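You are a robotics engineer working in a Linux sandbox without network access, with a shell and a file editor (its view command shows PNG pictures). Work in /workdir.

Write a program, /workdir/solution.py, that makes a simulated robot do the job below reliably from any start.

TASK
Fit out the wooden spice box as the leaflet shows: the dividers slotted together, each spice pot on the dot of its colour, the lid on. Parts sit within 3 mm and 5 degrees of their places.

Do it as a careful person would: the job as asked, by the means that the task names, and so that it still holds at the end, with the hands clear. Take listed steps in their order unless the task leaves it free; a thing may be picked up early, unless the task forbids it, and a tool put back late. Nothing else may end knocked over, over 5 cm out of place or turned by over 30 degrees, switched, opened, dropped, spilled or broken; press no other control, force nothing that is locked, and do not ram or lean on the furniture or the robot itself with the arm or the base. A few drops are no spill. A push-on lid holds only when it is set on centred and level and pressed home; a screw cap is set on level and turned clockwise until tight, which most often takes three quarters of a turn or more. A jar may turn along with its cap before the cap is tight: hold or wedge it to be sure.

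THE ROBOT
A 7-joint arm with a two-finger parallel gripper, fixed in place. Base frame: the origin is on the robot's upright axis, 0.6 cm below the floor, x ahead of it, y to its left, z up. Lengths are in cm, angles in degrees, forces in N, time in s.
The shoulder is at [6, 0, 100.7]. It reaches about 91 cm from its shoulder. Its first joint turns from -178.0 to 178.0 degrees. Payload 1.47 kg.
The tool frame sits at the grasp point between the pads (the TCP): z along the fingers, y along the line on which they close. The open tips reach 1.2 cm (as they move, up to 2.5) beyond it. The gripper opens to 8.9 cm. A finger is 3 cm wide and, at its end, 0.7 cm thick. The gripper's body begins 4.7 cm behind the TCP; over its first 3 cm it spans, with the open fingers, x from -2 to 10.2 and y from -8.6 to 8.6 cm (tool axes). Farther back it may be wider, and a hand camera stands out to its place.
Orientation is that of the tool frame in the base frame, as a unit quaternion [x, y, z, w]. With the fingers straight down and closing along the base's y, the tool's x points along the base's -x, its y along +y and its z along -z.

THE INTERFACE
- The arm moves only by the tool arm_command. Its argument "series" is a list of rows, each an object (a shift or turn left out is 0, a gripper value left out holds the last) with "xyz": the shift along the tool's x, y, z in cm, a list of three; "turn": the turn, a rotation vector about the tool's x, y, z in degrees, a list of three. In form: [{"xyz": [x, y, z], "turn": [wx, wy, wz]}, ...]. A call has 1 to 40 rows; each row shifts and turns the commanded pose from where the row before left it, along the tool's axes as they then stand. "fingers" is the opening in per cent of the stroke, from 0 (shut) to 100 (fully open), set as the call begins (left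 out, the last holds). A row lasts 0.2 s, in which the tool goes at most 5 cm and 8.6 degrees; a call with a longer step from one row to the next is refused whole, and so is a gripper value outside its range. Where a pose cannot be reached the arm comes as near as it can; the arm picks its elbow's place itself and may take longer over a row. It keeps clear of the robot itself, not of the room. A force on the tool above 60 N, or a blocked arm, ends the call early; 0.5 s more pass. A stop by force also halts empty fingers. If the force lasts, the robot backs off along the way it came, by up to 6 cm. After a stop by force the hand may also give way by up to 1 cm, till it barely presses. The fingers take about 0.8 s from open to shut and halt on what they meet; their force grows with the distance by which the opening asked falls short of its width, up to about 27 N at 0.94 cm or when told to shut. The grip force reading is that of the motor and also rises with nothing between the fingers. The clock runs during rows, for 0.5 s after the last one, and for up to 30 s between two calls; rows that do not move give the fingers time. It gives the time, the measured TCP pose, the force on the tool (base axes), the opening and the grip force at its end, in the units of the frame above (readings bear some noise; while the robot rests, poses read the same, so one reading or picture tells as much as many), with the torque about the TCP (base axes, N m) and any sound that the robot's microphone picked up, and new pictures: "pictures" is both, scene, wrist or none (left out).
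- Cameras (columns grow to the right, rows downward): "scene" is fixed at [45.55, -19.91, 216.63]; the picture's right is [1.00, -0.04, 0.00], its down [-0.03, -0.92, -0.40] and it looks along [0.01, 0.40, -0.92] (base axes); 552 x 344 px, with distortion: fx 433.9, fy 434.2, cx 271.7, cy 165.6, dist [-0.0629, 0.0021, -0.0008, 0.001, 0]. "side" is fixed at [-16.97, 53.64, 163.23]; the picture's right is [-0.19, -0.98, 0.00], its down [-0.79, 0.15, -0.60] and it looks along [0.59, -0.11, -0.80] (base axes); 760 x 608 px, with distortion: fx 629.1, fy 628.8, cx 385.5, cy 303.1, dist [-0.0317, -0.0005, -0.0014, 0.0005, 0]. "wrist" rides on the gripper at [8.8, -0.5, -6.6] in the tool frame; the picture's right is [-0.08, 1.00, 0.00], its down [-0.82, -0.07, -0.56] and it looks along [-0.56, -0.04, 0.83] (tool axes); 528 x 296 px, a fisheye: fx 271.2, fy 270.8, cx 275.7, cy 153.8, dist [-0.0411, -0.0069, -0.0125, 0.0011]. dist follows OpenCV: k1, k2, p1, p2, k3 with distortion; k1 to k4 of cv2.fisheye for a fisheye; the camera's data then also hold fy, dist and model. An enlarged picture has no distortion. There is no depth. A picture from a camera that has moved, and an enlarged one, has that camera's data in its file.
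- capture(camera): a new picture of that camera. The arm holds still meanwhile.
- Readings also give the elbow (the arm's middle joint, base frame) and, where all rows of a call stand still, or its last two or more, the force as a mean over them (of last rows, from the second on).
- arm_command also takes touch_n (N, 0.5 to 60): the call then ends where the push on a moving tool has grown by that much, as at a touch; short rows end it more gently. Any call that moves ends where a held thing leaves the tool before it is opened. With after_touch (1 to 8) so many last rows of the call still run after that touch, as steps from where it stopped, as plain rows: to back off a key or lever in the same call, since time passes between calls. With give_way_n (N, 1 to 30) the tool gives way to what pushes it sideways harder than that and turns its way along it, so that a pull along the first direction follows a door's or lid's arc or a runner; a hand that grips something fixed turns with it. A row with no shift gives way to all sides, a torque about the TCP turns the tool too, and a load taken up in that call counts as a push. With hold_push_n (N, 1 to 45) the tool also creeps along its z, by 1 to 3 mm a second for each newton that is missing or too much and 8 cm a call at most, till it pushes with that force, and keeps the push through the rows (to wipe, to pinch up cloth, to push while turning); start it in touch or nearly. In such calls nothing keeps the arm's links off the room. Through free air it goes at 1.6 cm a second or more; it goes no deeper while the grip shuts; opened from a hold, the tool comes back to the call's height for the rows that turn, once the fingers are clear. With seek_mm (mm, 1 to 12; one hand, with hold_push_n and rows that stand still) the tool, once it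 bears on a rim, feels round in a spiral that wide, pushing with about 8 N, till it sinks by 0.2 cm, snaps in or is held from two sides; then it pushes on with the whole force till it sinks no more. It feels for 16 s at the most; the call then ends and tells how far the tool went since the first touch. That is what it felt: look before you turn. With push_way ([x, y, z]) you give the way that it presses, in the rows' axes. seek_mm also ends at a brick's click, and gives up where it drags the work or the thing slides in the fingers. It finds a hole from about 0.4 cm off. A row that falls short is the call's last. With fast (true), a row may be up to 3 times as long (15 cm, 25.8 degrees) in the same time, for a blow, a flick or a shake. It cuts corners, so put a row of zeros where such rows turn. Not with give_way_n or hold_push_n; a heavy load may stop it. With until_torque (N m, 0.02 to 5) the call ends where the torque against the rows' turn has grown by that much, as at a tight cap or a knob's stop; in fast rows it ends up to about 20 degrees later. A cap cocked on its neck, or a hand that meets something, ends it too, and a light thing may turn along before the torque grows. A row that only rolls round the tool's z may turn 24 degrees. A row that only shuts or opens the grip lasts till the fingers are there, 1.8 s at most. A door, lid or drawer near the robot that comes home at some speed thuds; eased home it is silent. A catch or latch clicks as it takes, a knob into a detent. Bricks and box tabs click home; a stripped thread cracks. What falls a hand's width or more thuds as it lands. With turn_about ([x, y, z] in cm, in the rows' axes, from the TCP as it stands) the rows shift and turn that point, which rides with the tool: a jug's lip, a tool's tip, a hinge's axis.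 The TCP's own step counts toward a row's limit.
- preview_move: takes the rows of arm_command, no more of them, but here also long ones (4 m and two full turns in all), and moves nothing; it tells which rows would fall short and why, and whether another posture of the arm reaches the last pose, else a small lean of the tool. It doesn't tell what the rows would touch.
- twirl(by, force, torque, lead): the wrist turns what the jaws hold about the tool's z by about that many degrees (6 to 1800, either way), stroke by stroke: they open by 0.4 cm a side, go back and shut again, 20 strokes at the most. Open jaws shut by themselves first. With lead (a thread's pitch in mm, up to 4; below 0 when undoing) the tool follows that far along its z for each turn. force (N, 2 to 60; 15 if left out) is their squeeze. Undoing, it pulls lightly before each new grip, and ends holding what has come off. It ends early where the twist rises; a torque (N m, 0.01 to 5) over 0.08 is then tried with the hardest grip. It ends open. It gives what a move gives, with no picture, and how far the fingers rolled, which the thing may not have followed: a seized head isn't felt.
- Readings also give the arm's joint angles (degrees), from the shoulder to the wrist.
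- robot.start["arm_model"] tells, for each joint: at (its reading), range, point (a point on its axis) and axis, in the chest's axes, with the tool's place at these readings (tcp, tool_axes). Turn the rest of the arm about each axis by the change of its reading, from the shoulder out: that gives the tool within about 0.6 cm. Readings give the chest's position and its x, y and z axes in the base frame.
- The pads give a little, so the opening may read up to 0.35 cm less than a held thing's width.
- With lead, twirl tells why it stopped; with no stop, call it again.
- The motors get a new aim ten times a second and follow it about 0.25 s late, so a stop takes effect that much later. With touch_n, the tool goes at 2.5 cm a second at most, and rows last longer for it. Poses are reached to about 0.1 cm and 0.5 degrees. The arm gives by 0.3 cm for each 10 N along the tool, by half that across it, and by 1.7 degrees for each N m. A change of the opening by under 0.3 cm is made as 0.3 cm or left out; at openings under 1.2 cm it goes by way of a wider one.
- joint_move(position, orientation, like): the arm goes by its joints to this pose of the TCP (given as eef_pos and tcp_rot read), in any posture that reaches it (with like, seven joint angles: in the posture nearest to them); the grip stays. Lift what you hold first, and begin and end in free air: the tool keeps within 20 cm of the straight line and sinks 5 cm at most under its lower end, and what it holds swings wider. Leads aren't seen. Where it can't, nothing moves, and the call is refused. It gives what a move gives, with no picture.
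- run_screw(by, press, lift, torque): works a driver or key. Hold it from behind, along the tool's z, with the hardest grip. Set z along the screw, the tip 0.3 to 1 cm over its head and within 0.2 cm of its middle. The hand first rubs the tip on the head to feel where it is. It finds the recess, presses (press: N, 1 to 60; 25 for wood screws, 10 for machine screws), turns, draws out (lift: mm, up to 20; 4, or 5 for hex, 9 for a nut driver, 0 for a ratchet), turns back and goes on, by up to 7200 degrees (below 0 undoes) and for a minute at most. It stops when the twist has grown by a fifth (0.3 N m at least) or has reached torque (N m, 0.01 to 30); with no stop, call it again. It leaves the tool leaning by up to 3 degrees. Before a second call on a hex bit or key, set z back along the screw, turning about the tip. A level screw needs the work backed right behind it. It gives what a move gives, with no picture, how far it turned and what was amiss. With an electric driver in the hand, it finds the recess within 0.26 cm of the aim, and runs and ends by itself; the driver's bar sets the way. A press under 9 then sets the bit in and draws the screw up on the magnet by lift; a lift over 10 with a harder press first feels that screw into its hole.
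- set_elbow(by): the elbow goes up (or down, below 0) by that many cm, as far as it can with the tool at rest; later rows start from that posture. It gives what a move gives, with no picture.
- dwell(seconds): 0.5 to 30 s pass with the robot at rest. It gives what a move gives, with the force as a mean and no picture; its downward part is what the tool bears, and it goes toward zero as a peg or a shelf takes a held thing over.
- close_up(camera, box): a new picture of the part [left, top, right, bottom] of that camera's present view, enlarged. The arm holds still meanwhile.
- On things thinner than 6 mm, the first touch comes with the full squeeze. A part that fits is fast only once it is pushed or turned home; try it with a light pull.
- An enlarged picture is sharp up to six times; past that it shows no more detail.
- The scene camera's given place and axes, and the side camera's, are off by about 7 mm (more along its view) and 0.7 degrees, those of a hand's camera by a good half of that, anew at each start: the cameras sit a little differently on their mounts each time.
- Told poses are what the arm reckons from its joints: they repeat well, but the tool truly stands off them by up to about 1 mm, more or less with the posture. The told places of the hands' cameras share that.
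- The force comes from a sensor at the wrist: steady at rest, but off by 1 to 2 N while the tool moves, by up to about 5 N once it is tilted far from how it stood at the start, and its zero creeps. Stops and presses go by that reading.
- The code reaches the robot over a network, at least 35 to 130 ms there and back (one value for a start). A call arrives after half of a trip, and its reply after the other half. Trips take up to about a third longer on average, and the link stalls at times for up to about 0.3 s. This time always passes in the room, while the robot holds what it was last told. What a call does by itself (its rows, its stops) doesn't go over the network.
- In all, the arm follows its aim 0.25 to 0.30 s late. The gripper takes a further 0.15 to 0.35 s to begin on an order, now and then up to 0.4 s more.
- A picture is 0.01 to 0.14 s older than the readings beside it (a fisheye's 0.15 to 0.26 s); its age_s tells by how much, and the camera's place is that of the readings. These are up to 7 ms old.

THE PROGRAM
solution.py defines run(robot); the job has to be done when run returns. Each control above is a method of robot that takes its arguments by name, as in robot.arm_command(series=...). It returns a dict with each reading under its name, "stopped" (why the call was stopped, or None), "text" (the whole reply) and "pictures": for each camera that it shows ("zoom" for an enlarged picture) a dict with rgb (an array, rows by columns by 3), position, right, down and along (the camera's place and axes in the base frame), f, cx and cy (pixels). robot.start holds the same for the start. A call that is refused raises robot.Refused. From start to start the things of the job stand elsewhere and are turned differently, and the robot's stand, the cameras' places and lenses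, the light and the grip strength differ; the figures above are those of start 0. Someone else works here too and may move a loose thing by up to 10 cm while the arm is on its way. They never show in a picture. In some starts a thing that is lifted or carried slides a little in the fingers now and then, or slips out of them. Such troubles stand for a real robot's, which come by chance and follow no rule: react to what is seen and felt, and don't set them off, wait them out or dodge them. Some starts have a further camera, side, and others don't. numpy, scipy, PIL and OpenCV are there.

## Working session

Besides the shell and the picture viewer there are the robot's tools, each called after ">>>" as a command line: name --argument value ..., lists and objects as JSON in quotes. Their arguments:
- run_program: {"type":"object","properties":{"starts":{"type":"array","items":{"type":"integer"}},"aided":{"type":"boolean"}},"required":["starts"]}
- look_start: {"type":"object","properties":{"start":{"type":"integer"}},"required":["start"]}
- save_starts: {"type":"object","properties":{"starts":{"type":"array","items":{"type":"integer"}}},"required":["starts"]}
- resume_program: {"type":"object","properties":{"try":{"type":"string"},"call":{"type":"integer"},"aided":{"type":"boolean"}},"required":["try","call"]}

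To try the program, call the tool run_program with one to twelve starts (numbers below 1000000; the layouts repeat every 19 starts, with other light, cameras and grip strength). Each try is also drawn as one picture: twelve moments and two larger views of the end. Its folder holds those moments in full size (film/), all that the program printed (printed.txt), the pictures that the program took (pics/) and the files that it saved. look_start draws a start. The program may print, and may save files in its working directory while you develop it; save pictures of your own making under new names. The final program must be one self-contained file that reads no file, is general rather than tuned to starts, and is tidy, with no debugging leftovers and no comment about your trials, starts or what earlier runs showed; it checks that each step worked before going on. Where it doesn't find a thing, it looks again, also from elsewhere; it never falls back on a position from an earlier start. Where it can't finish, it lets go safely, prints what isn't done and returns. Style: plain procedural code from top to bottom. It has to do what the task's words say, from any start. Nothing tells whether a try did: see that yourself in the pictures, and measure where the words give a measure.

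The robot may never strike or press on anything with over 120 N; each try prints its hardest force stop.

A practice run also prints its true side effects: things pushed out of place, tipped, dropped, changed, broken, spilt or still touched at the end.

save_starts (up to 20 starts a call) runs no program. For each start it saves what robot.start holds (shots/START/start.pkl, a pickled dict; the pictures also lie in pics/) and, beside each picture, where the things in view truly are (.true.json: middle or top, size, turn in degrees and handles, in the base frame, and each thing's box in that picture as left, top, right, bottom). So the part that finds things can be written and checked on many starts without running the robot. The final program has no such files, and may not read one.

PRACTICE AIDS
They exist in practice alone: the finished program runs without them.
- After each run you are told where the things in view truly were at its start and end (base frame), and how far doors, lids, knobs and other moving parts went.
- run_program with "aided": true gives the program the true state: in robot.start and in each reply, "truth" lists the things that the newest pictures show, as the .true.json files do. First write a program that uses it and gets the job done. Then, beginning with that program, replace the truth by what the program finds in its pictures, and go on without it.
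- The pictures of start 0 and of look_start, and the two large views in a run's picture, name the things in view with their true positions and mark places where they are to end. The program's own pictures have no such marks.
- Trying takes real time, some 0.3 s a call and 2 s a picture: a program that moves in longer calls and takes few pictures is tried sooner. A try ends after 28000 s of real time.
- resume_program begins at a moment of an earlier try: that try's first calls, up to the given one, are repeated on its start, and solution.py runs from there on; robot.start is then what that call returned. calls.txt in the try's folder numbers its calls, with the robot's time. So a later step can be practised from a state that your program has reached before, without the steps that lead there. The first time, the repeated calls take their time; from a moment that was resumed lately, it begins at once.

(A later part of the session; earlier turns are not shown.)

View /workdir/pics/sc_a.png

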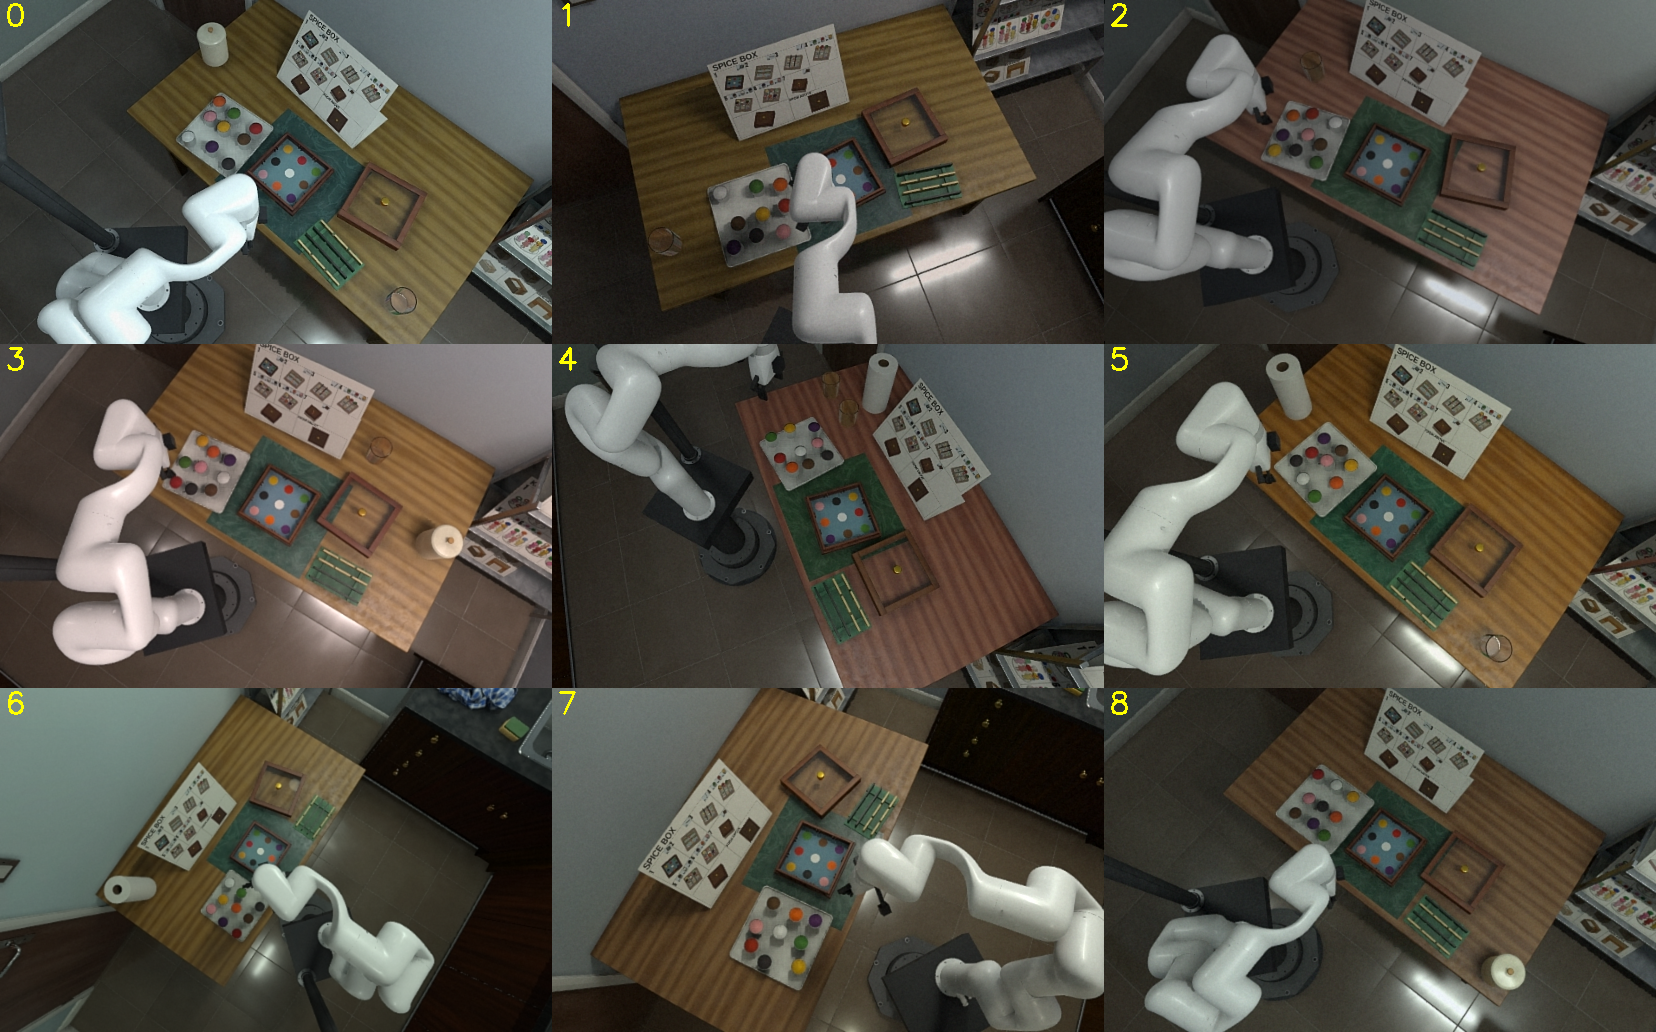

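View /workdir/pics/sc_b.png

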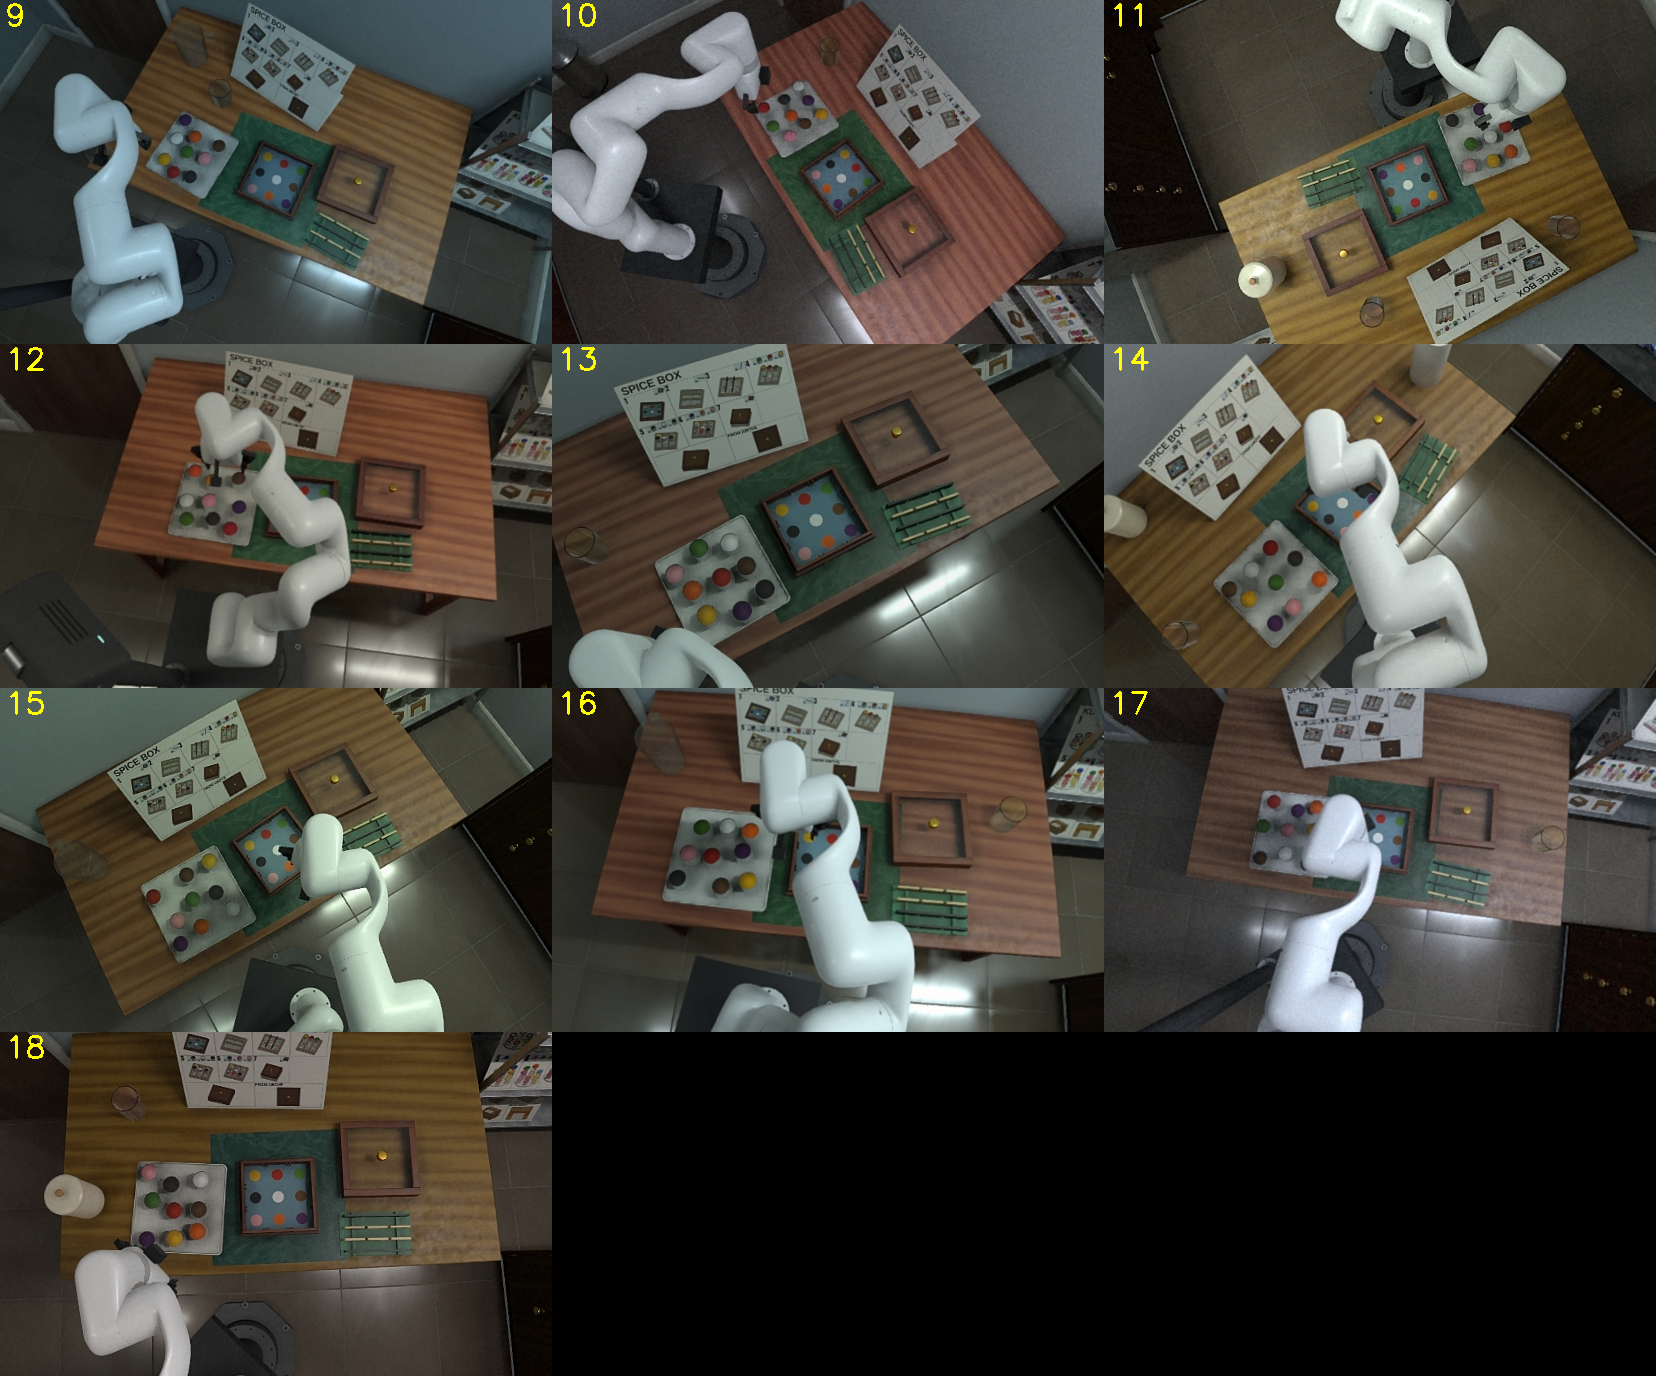

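```bash
cd /workdir; cat > solution.py <<'E'
import numpy as np, cv2, pickle
from scipy.spatial.transform import Rotation as Rot

def down(yaw):
    return Rot.from_euler('z',yaw,degrees=True)*Rot.from_quat([0,1,0,0])

def run(robot):
    st=[robot.start]
    def move(p,R,**k):
        r=st[0]
        p0=np.array(r['eef_pos']);R0=Rot.from_quat(r['tcp_rot'])
        rv=(R0.inv()*R).as_rotvec(degrees=True)
        n=int(max(np.linalg.norm(p-p0)/4,np.linalg.norm(rv)/8))+1
        rows=[]
        for i in range(n):
            Ri=R0*Rot.from_rotvec(rv*i/n,degrees=True)
            rows.append({'xyz':list(Ri.inv().apply((p-p0)/n)),'turn':list(rv/n)})
        st[0]=robot.arm_command(series=rows,**k)
        print(p,st[0]['text'])
    def z(c,b,n):
        r=robot.close_up(camera=c,box=b)
        p=r['pictures']['zoom']
        print(n,{a:(b if a!='rgb' else b.shape) for a,b in p.items()},r['text'])
    print(robot.start.get('truth'))
    z('side',[40,45,330,330],'leaf')
    z('side',[50,110,200,260],'leaf')
    z('side',[150,50,300,200],'leaf')
    z('side',[90,160,250,310],'leaf')
    z('side',[295,200,485,350],'box')
    z('side',[465,155,585,260],'div')
    z('side',[350,95,500,210],'lid')
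    z('side',[200,310,430,520],'pots')
    a=np.array([.707,.707,0])
    move(np.array([53.1,39.1,95])-a*8,down(45),pictures='both')
    z('wrist',[130,0,420,296],'box')
    move(np.array([64.5,9.9,90])-a*5,down(38),pictures='both')
    z('wrist',[130,0,420,296],'div')
    move(np.array([84.2,25.5,95])-a*8,down(45),pictures='both')
    z('wrist',[130,0,420,296],'lid')
    move(np.array([84.2,25.5,85]),down(45),pictures='both')
    print(robot.preview_move(series=[{'xyz':[0,0,5]},{'xyz':[-3,0,0]},{'xyz':[-3,0,0]},{'xyz':[-3,0,0]}]))
E
```

```text
(no output)
```

>>> run_program --starts '[0]' --aided true

```text
start 0: the program ran to its end; ended at 10 s after 16 calls; force stops 0; side effects: none; picture: runs/002_start0/film.png
truly, at the start (base frame, cm): wooden spice box middle [53.1, 39.1, 76.6], turned -45.0 degrees; pale divider middle [60.5, 6.8, 76.7], turned 128.0 degrees; dark divider middle [63.2, 8.9, 76.7], turned 128.0 degrees; pale divider middle [68.5, 13.1, 76.7], turned -52.0 degrees; dark divider middle [65.9, 11.0, 76.7], turned -52.0 degrees; yellow spice pot middle [29.9, 56.9, 77.2], turned 14.0 degrees; red spice pot middle [41.7, 55.5, 77.2], turned -169.0 degrees; green spice pot middle [33.7, 62.2, 77.2], turned -30.0 degrees; black spice pot middle [31.7, 41.9, 77.2], turned 106.0 degrees; white spice pot middle [17.1, 53.3, 77.2], turned -47.0 degrees; brown spice pot middle [37.3, 51.3, 77.2], turned 62.0 degrees; pink spice pot middle [24.9, 61.4, 77.2], turned 107.0 degrees; orange spice pot middle [28.2, 67.7, 77.2], turned 132.0 degrees; purple spice pot middle [25.8, 48.8, 77.2], turned 49.0 degrees; spice box lid middle [84.2, 25.5, 77.9], turned -35.0 degrees; divider rest middle [64.5, 9.9, 75.4], turned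 -52.0 degrees
truly, at the end (base frame, cm): wooden spice box middle [53.1, 39.1, 76.6], turned -45.0 degrees; pale divider middle [60.5, 6.8, 76.7], turned 128.0 degrees; dark divider middle [63.2, 8.9, 76.7], turned 128.0 degrees; pale divider middle [68.5, 13.1, 76.7], turned -52.0 degrees; dark divider middle [65.9, 11.0, 76.7], turned -52.0 degrees; yellow spice pot middle [29.9, 56.9, 77.2], turned 14.0 degrees; red spice pot middle [41.7, 55.5, 77.2], turned -169.0 degrees; green spice pot middle [33.7, 62.2, 77.2], turned -30.0 degrees; black spice pot middle [31.7, 41.9, 77.2], turned 106.0 degrees; white spice pot middle [17.1, 53.3, 77.2], turned -47.0 degrees; brown spice pot middle [37.3, 51.3, 77.2], turned 62.0 degrees; pink spice pot middle [24.9, 61.4, 77.2], turned 107.0 degrees; orange spice pot middle [28.2, 67.7, 77.2], turned 132.0 degrees; purple spice pot middle [25.8, 48.8, 77.2], turned 49.0 degrees; spice box lid middle [84.2, 25.5, 77.9], turned -35.0 degrees; divider rest middle [64.5, 9.9, 75.4], turned -52.0 degrees
 7 at its end (1 is at the shoulder); short by 1.5 cm and 0.0 degrees; another posture of the arm reaches the last pose)', 'would fall short': 'row 2, 3, 4 (row 2: joint 7 at its end (1 is at the shoulder); short by 1.5 cm and 0.0 degrees; another posture of the arm reaches the last pose)', 'truth': [{'name': 'wooden spice box', 'centre': [53.1, 39.1, 76.6], 'size': [22.7, 22.7, 4.0], 'yaw': -45.0, 'tilt': 0, 'foot_top_z': [74.6, 78.6]}, {'name': 'pale divider', 'centre': [60.5, 6.8, 76.7], 'size': [19.3, 0.6, 3.0], 'yaw': 128.0, 'tilt': 0, 'foot_top_z': [75.2, 78.2]}, {'name': 'dark divider', 'centre': [63.2, 8.9, 76.7], 'size': [19.3, 0.6, 3.0], 'yaw': 128.0, 'tilt': 0, 'foot_top_z': [75.2, 78.2]}, {'name': 'pale divider',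 'centre': [68.5, 13.1, 76.7], 'size': [19.3, 0.6, 3.0], 'yaw': -52.0, 'tilt': 0, 'foot_top_z': [75.2, 78.2]}, {'name': 'dark divider', 'centre': [65.9, 11.0, 76.7], 'size': [19.3, 0.6, 3.0], 'yaw': -52.0, 'tilt': 0, 'foot_top_z': [75.2, 78.2]}, {'name': 'yellow spice pot', 'centre': [29.9, 56.9, 77.2], 'size': [4.9, 4.9, 4.4], 'yaw': 14.0, 'tilt': 0, 'foot_top_z': [75.0, 79.4]}, {'name': 'red spice pot', 'centre': [41.7, 55.5, 77.2], 'size': [4.9, 4.9, 4.4], 'yaw': -169.0, 'tilt': 0, 'foot_top_z': [75.0, 79.4]}, {'name': 'green spice pot', 'centre': [33.7, 62.2, 77.2], 'size': [4.9, 4.9, 4.4], 'yaw': -30.0, 'tilt': 0, 'foot_top_z': [75.0, 79.4]}, {'name': 'black spice pot', 'centre': [31.7, 41.9, 77.2], 'size': [4.9, 4.9, 4.4], 'yaw': 106.0, 'tilt': 0, 'foot_top_z': [75.0, 79.4]}, {'name': 'white spice pot', 'centre': [17.1, 53.3, 77.2], 'size': [4.9, 4.9, 4.4], 'yaw': -47.0, 'tilt': 0, 'foot_top_z': [75.0, 79.4]}, {'name': 'brown spice pot', 'centre': [37.3, 51.3, 77.2], 'size': [4.9, 4.9, 4.4], 'yaw': 62.0, 'tilt': 0, 'foot_top_z': [75.0, 79.4]}, {'name': 'pink spice pot', 'centre': [24.9, 61.4, 77.2], 'size': [4.9, 4.9, 4.4], 'yaw': 107.0, 'tilt': 0, 'foot_top_z': [75.0, 79.4]}, {'name': 'orange spice pot', 'centre': [28.2, 67.7, 77.2], 'size': [4.9, 4.9, 4.4], 'yaw': 132.0, 'tilt': 0, 'foot_top_z': [75.0, 79.4]}, {'name': 'purple spice pot', 'centre': [25.8, 48.8, 77.2], 'size': [4.9, 4.9, 4.4], 'yaw': 49.0, 'tilt': 0, 'foot_top_z': [75.0, 79.4]}, {'name': 'spice box lid', 'centre': [84.2, 25.5, 77.9], 'size': [22.7, 22.7, 6.5], 'yaw': -35.0, 'tilt': 0, 'foot_top_z': [74.6, 81.1]}, {'name': 'divider rest', 'centre': [64.5, 9.9, 75.4], 'size': [21.0, 12.8, 1.6], 'yaw': -52.0, 'tilt': 0, 'foot_top_z': [74.6, 76.2]}], 'pictures': {}}
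```

```bash
cd /workdir/runs/002_start0; ls . pics film; cat calls.txt | cut -c1-200; tail -n +2 printed.txt | cut -c1-600
```

```text
.:
calls.txt
film
film.png
pics
printed.txt
solution.py

film:
00_0s.png
01_0s.png
02_4s.png
03_4s.png
04_7s.png
05_7s.png
06_8s.png
07_8s.png
08_10s.png
09_10s.png
10_10s.png
11_10s.png

pics:
000_scene.json
000_scene.png
000_side.json
000_side.png
000_wrist.json
000_wrist.png
001_zoom.json
001_zoom.png
002_zoom.json
002_zoom.png
003_zoom.json
003_zoom.png
004_zoom.json
004_zoom.png
005_zoom.json
005_zoom.png
006_zoom.json
006_zoom.png
007_zoom.json
007_zoom.png
008_zoom.json
008_zoom.png
009_scene.json
009_scene.png
009_wrist.json
009_wrist.png
010_zoom.json
010_zoom.png
011_scene.json
011_scene.png
011_wrist.json
011_wrist.png
012_zoom.json
012_zoom.png
013_scene.json
013_scene.png
013_wrist.json
013_wrist.png
014_zoom.json
014_zoom.png
015_scene.json
015_scene.png
015_wrist.json
015_wrist.png
1 0.1 s close_up
2 0.3 s close_up
3 0.5 s close_up
4 0.7 s close_up
5 0.9 s close_up
6 1.1 s close_up
7 1.3 s close_up
8 1.5 s close_up
9 4.3 s arm_command
10 4.5 s close_up
11 6.8 s arm_command
12 7.0 s close_up
13 8.4 s arm_command
14 8.6 s close_up
15 9.5 s arm_command
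16 9.7 s preview_move
leaf {'position': array([-16.97,  53.64, 163.23]), 'right': array([-0.1908, -0.9816,  0.    ]), 'down': array([-0.7861,  0.1528, -0.5989]), 'along': array([ 0.5879, -0.1143, -0.8008]), 'f': 1320.2, 'cx': 806.3, 'cy': 549.0, 'age_s': 0.04, 'rgb': (607, 760, 3)} 2.10 times; it has an f, cx and cy of its own
leaf {'position': array([-16.97,  53.64, 163.23]), 'right': array([-0.1908, -0.9816,  0.    ]), 'down': array([-0.7861,  0.1528, -0.5989]), 'along': array([ 0.5879, -0.1143, -0.8008]), 'f': 2511.0, 'cx': 1429.3, 'cy': 779.0, 'age_s': 0.031, 'rgb': (607, 760, 3)} 3.99 times; it has an f, cx and cy of its own
leaf {'position': array([-16.97,  53.64, 163.23]), 'right': array([-0.1908, -0.9816,  0.    ]), 'down': array([-0.7861,  0.1528, -0.5989]), 'along': array([ 0.5879, -0.1143, -0.8008]), 'f': 2511.0, 'cx': 1025.2, 'cy': 1018.7, 'age_s': 0.044, 'rgb': (607, 760, 3)} 3.99 times; it has an f, cx and cy of its own
leaf {'position': array([-16.97,  53.64, 163.23]), 'right': array([-0.1908, -0.9816,  0.    ]), 'down': array([-0.7861,  0.1528, -0.5989]), 'along': array([ 0.5879, -0.1143, -0.8008]), 'f': 2522.1, 'cx': 1249.8, 'cy': 578.0, 'age_s': 0.021, 'rgb': (607, 760, 3)} 4.01 times; it has an f, cx and cy of its own
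box {'position': array([-16.97,  53.64, 163.23]), 'right': array([-0.1908, -0.9816,  0.    ]), 'down': array([-0.7861,  0.1528, -0.5989]), 'along': array([ 0.5879, -0.1143, -0.8008]), 'f': 2513.8, 'cx': 361.9, 'cy': 415.7, 'age_s': 0.034, 'rgb': (607, 760, 3)} 4.00 times; it has an f, cx and cy of its own
div {'position': array([-16.97,  53.64, 163.23]), 'right': array([-0.1908, -0.9816,  0.    ]), 'down': array([-0.7861,  0.1528, -0.5989]), 'along': array([ 0.5879, -0.1143, -0.8008]), 'f': 3618.0, 'cx': -424.6, 'cy': 854.5, 'age_s': 0.047, 'rgb': (607, 760, 3)} 5.75 times; it has an f, cx and cy of its own
lid {'position': array([-16.97,  53.64, 163.23]), 'right': array([-0.1908, -0.9816,  0.    ]), 'down': array([-0.7861,  0.1528, -0.5989]), 'along': array([ 0.5879, -0.1143, -0.8008]), 'f': 3178.4, 'cx': 179.8, 'cy': 1066.0, 'age_s': 0.024, 'rgb': (607, 760, 3)} 5.05 times; it has an f, cx and cy of its own
pots {'position': array([-16.97,  53.64, 163.23]), 'right': array([-0.1908, -0.9816,  0.    ]), 'down': array([-0.7861,  0.1528, -0.5989]), 'along': array([ 0.5879, -0.1143, -0.8008]), 'f': 1800.4, 'cx': 583.6, 'cy': -19.9, 'age_s': 0.034, 'rgb': (607, 760, 3)} 2.86 times; it has an f, cx and cy of its own
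[47.444 33.444 95.   ] time: 4.3
eef_pos: [47.51, 33.44, 95.03]
tcp_rot: [-0.381, 0.925, 0.0, 0.001]
force: [0.1, 0.0, 0.2]
wrist_torque: [-0.01, 0.01, 0.0]
width: 8.89
grip_force: 0.0
joint angles: [160.4, -29.3, -109.8, 102.5, -29.6, 69.5, -165.6]
elbow: [22.62, -0.69, 125.4]
joints allow a turn about the tool's z of: [350.0, -20.0]
chest position: [0.01, -0.0, 100.7]
chest axes: [[1.0, 0.0001, 0.0], [-0.0001, 1.0, 0.0], [0.0, 0.0, 1.0]]
box {'position': array([ 41.65,  26.93, 101.57]), 'right': array([-0.6425,  0.7663,  0.0014]), 'down': array([0.6324, 0.5293, 0.5656]), 'along': array([ 0.4327,  0.3643, -0.8246]), 'f': 365.5, 'cx': 265.5, 'cy': 278.0, 'age_s': 0.243, 'rgb': (528, 528, 3)} 1.35 times; it has an f, cx and cy of its own
[60.965  6.365 90.   ] time: 6.8
eef_pos: [61.03, 6.37, 90.03]
tcp_rot: [-0.327, 0.945, -0.001, 0.0]
force: [-0.2, 0.4, 0.1]
wrist_torque: [-0.04, -0.03, 0.01]
width: 8.89
grip_force: 0.0
joint angles: [127.1, -59.8, -93.4, 98.5, -60.5, 82.8, -175.4]
elbow: [25.49, -17.22, 115.19]
joints allow a turn about the tool's z of: [360.0, 0.0]
chest position: [0.01, -0.0, 100.7]
chest axes: [[1.0, -0.0001, 0.0], [0.0001, 1.0, 0.0], [0.0, 0.0, 1.0]]
div {'position': array([54.48,  0.54, 96.54]), 'right': array([-5.474e-01,  8.369e-01,  4.000e-04]), 'down': array([0.6916, 0.4521, 0.5633]), 'along': array([ 0.4712,  0.3086, -0.8263]), 'f': 365.5, 'cx': 265.5, 'cy': 278.0, 'age_s': 0.248, 'rgb': (528, 528, 3)} 1.35 times; it has an f, cx and cy of its own
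[78.544 19.844 95.   ] time: 8.4
eef_pos: [66.7, 10.81, 91.53]
tcp_rot: [-0.344, 0.939, 0.001, -0.002]
force: [0.0, -0.1, 0.2]
wrist_torque: [0.01, 0.0, 0.01]
width: 8.89
grip_force: 0.1
joint angles: [146.8, -85.3, -71.2, 77.1, -89.2, 109.5, -175.5]
elbow: [33.0, -11.8, 104.8]
out of reach, approached as far as the arm can: row 3 (row 3: joint 7 at its end (1 is at the shoulder); short by 3.7 cm and 1.0 degrees)
joints allow a turn about the tool's z of: [350.0, 0.0]
chest position: [0.01, -0.0, 100.7]
chest axes: [[1.0, 0.0, 0.0], [0.0, 1.0, 0.0], [0.0, 0.0, 1.0]]
lid {'position': array([60.38,  4.79, 98.11]), 'right': array([-0.5799,  0.8147,  0.0056]), 'down': array([0.6764, 0.4777, 0.5607]), 'along': array([ 0.4541,  0.3289, -0.828 ]), 'f': 365.5, 'cx': 265.5, 'cy': 278.0, 'age_s': 0.248, 'rgb': (528, 528, 3)} 1.35 times; it has an f, cx and cy of its own
[84.2 25.5 85. ] time: 9.5
eef_pos: [66.87, 10.85, 91.46]
tcp_rot: [-0.34, 0.94, 0.0, -0.002]
force: [-0.1, 0.1, 0.2]
wrist_torque: [-0.02, -0.02, 0.01]
width: 8.89
grip_force: 0.2
joint angles: [146.7, -84.0, -72.8, 76.7, -87.9, 108.3, -175.2]
elbow: [33.0, -11.71, 105.3]
out of reach, approached as far as the arm can: row 1 (row 1: joint 7 at its end (1 is at the shoulder); short by 3.8 cm and 1.0 degrees)
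joints allow a turn about the tool's z of: [350.0, 0.0]
chest position: [0.01, -0.0, 100.7]
chest axes: [[1.0, 0.0, 0.0], [0.0, 1.0, 0.0], [0.0, 0.0, 1.0]]
{'stopped': None, 'text': 'would fall short: row 2, 3, 4 (row 2: joint 7 at its end (1 is at the shoulder); short by 1.5 cm and 0.0 degrees; another posture of the arm reaches the last pose)', 'would fall short': 'row 2, 3, 4 (row 2: joint 7 at its end (1 is at the shoulder); short by 1.5 cm and 0.0 degrees; another posture of the arm reaches the last pose)', 'truth': [{'name': 'wooden spice box', 'centre': [53.1, 39.1, 76.6], 'size': [22.7, 22.7, 4.0], 'yaw': -45.0, 'tilt': 0, 'foot_top_z': [74.6, 78.6]}, {'name': 'pale divider', 'centre': [60.5, 6.8, 76.7], 'size': [19.3, 0.6, 3.0], 'yaw': 1
```

View /workdir/runs/002_start0/film.png

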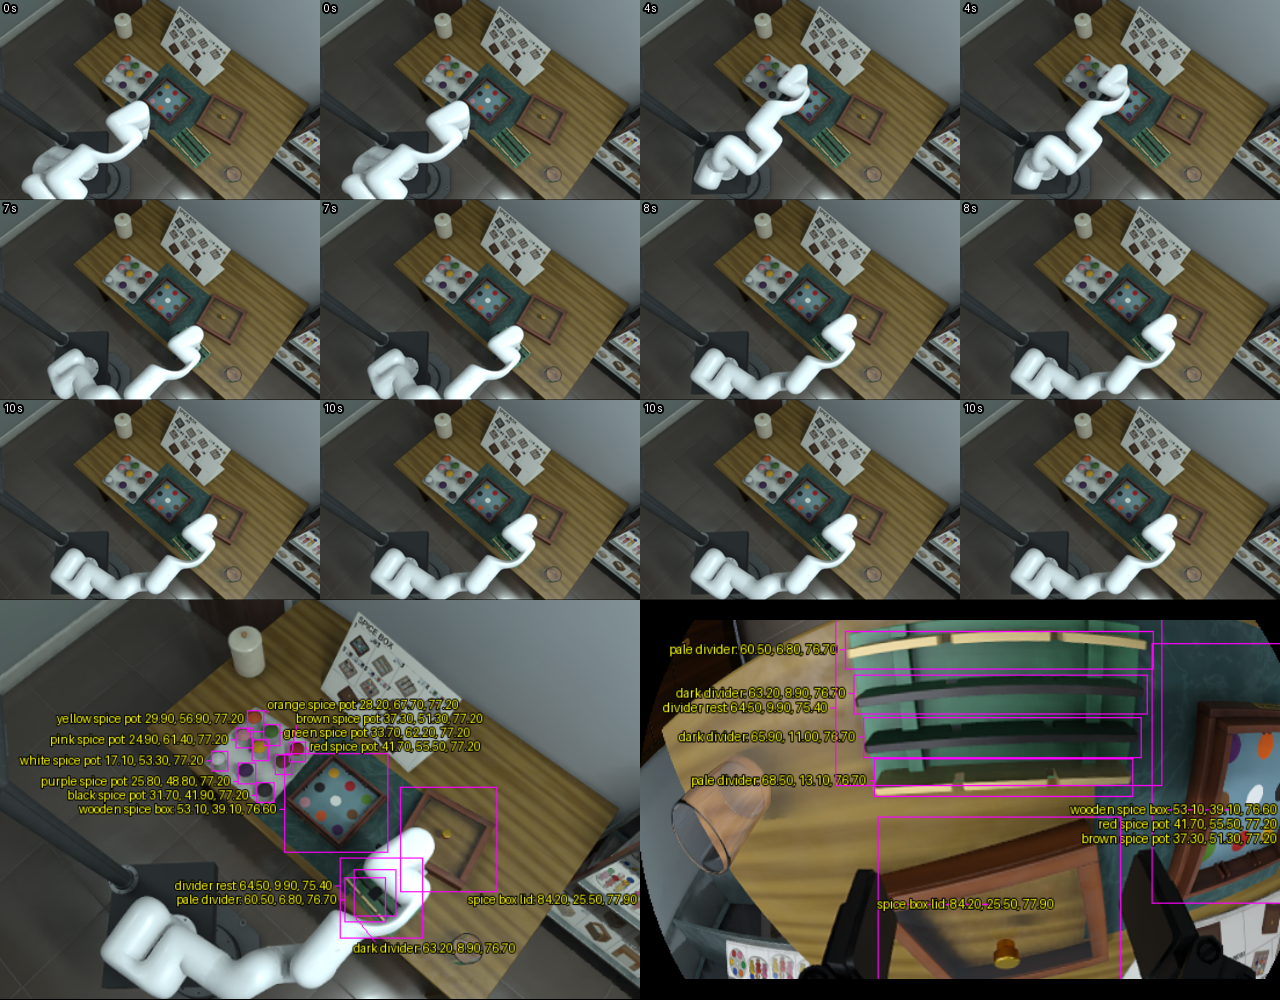

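```bash
cd /workdir; cat > mont.py <<'E'
import sys, cv2, numpy as np
out=sys.argv[1]; cols=int(sys.argv[2]); g=float(sys.argv[3]); fs=sys.argv[4:]
ims=[cv2.imread(f) for f in fs]
h=max(i.shape[0] for i in ims); w=max(i.shape[1] for i in ims)
rows=(len(ims)+cols-1)//cols
M=np.zeros((rows*h,cols*w,3),np.uint8)
for k,i in enumerate(ims):
    i=(255*(i/255.)**g).astype(np.uint8)
    cv2.putText(i,fs[k].split('/')[-1][:-4],(3,12),0,.45,(0,255,255),1)
    M[k//cols*h:k//cols*h+i.shape[0],k%cols*w:k%cols*w+i.shape[1]]=i
cv2.imwrite(out,M)
E
cd runs/002_start0/pics; python3 /workdir/mont.py /workdir/pics/a.png 2 0.7 00[1-4]_zoom.png;  python3 /workdir/mont.py /workdir/pics/b.png 2 0.6 00[5-8]_zoom.png; python3 /workdir/mont.py /workdir/pics/c.png 3 0.7 009_wrist.png 011_wrist.png 013_wrist.png 01[024]_zoom.png
```

```text
(no output)
```

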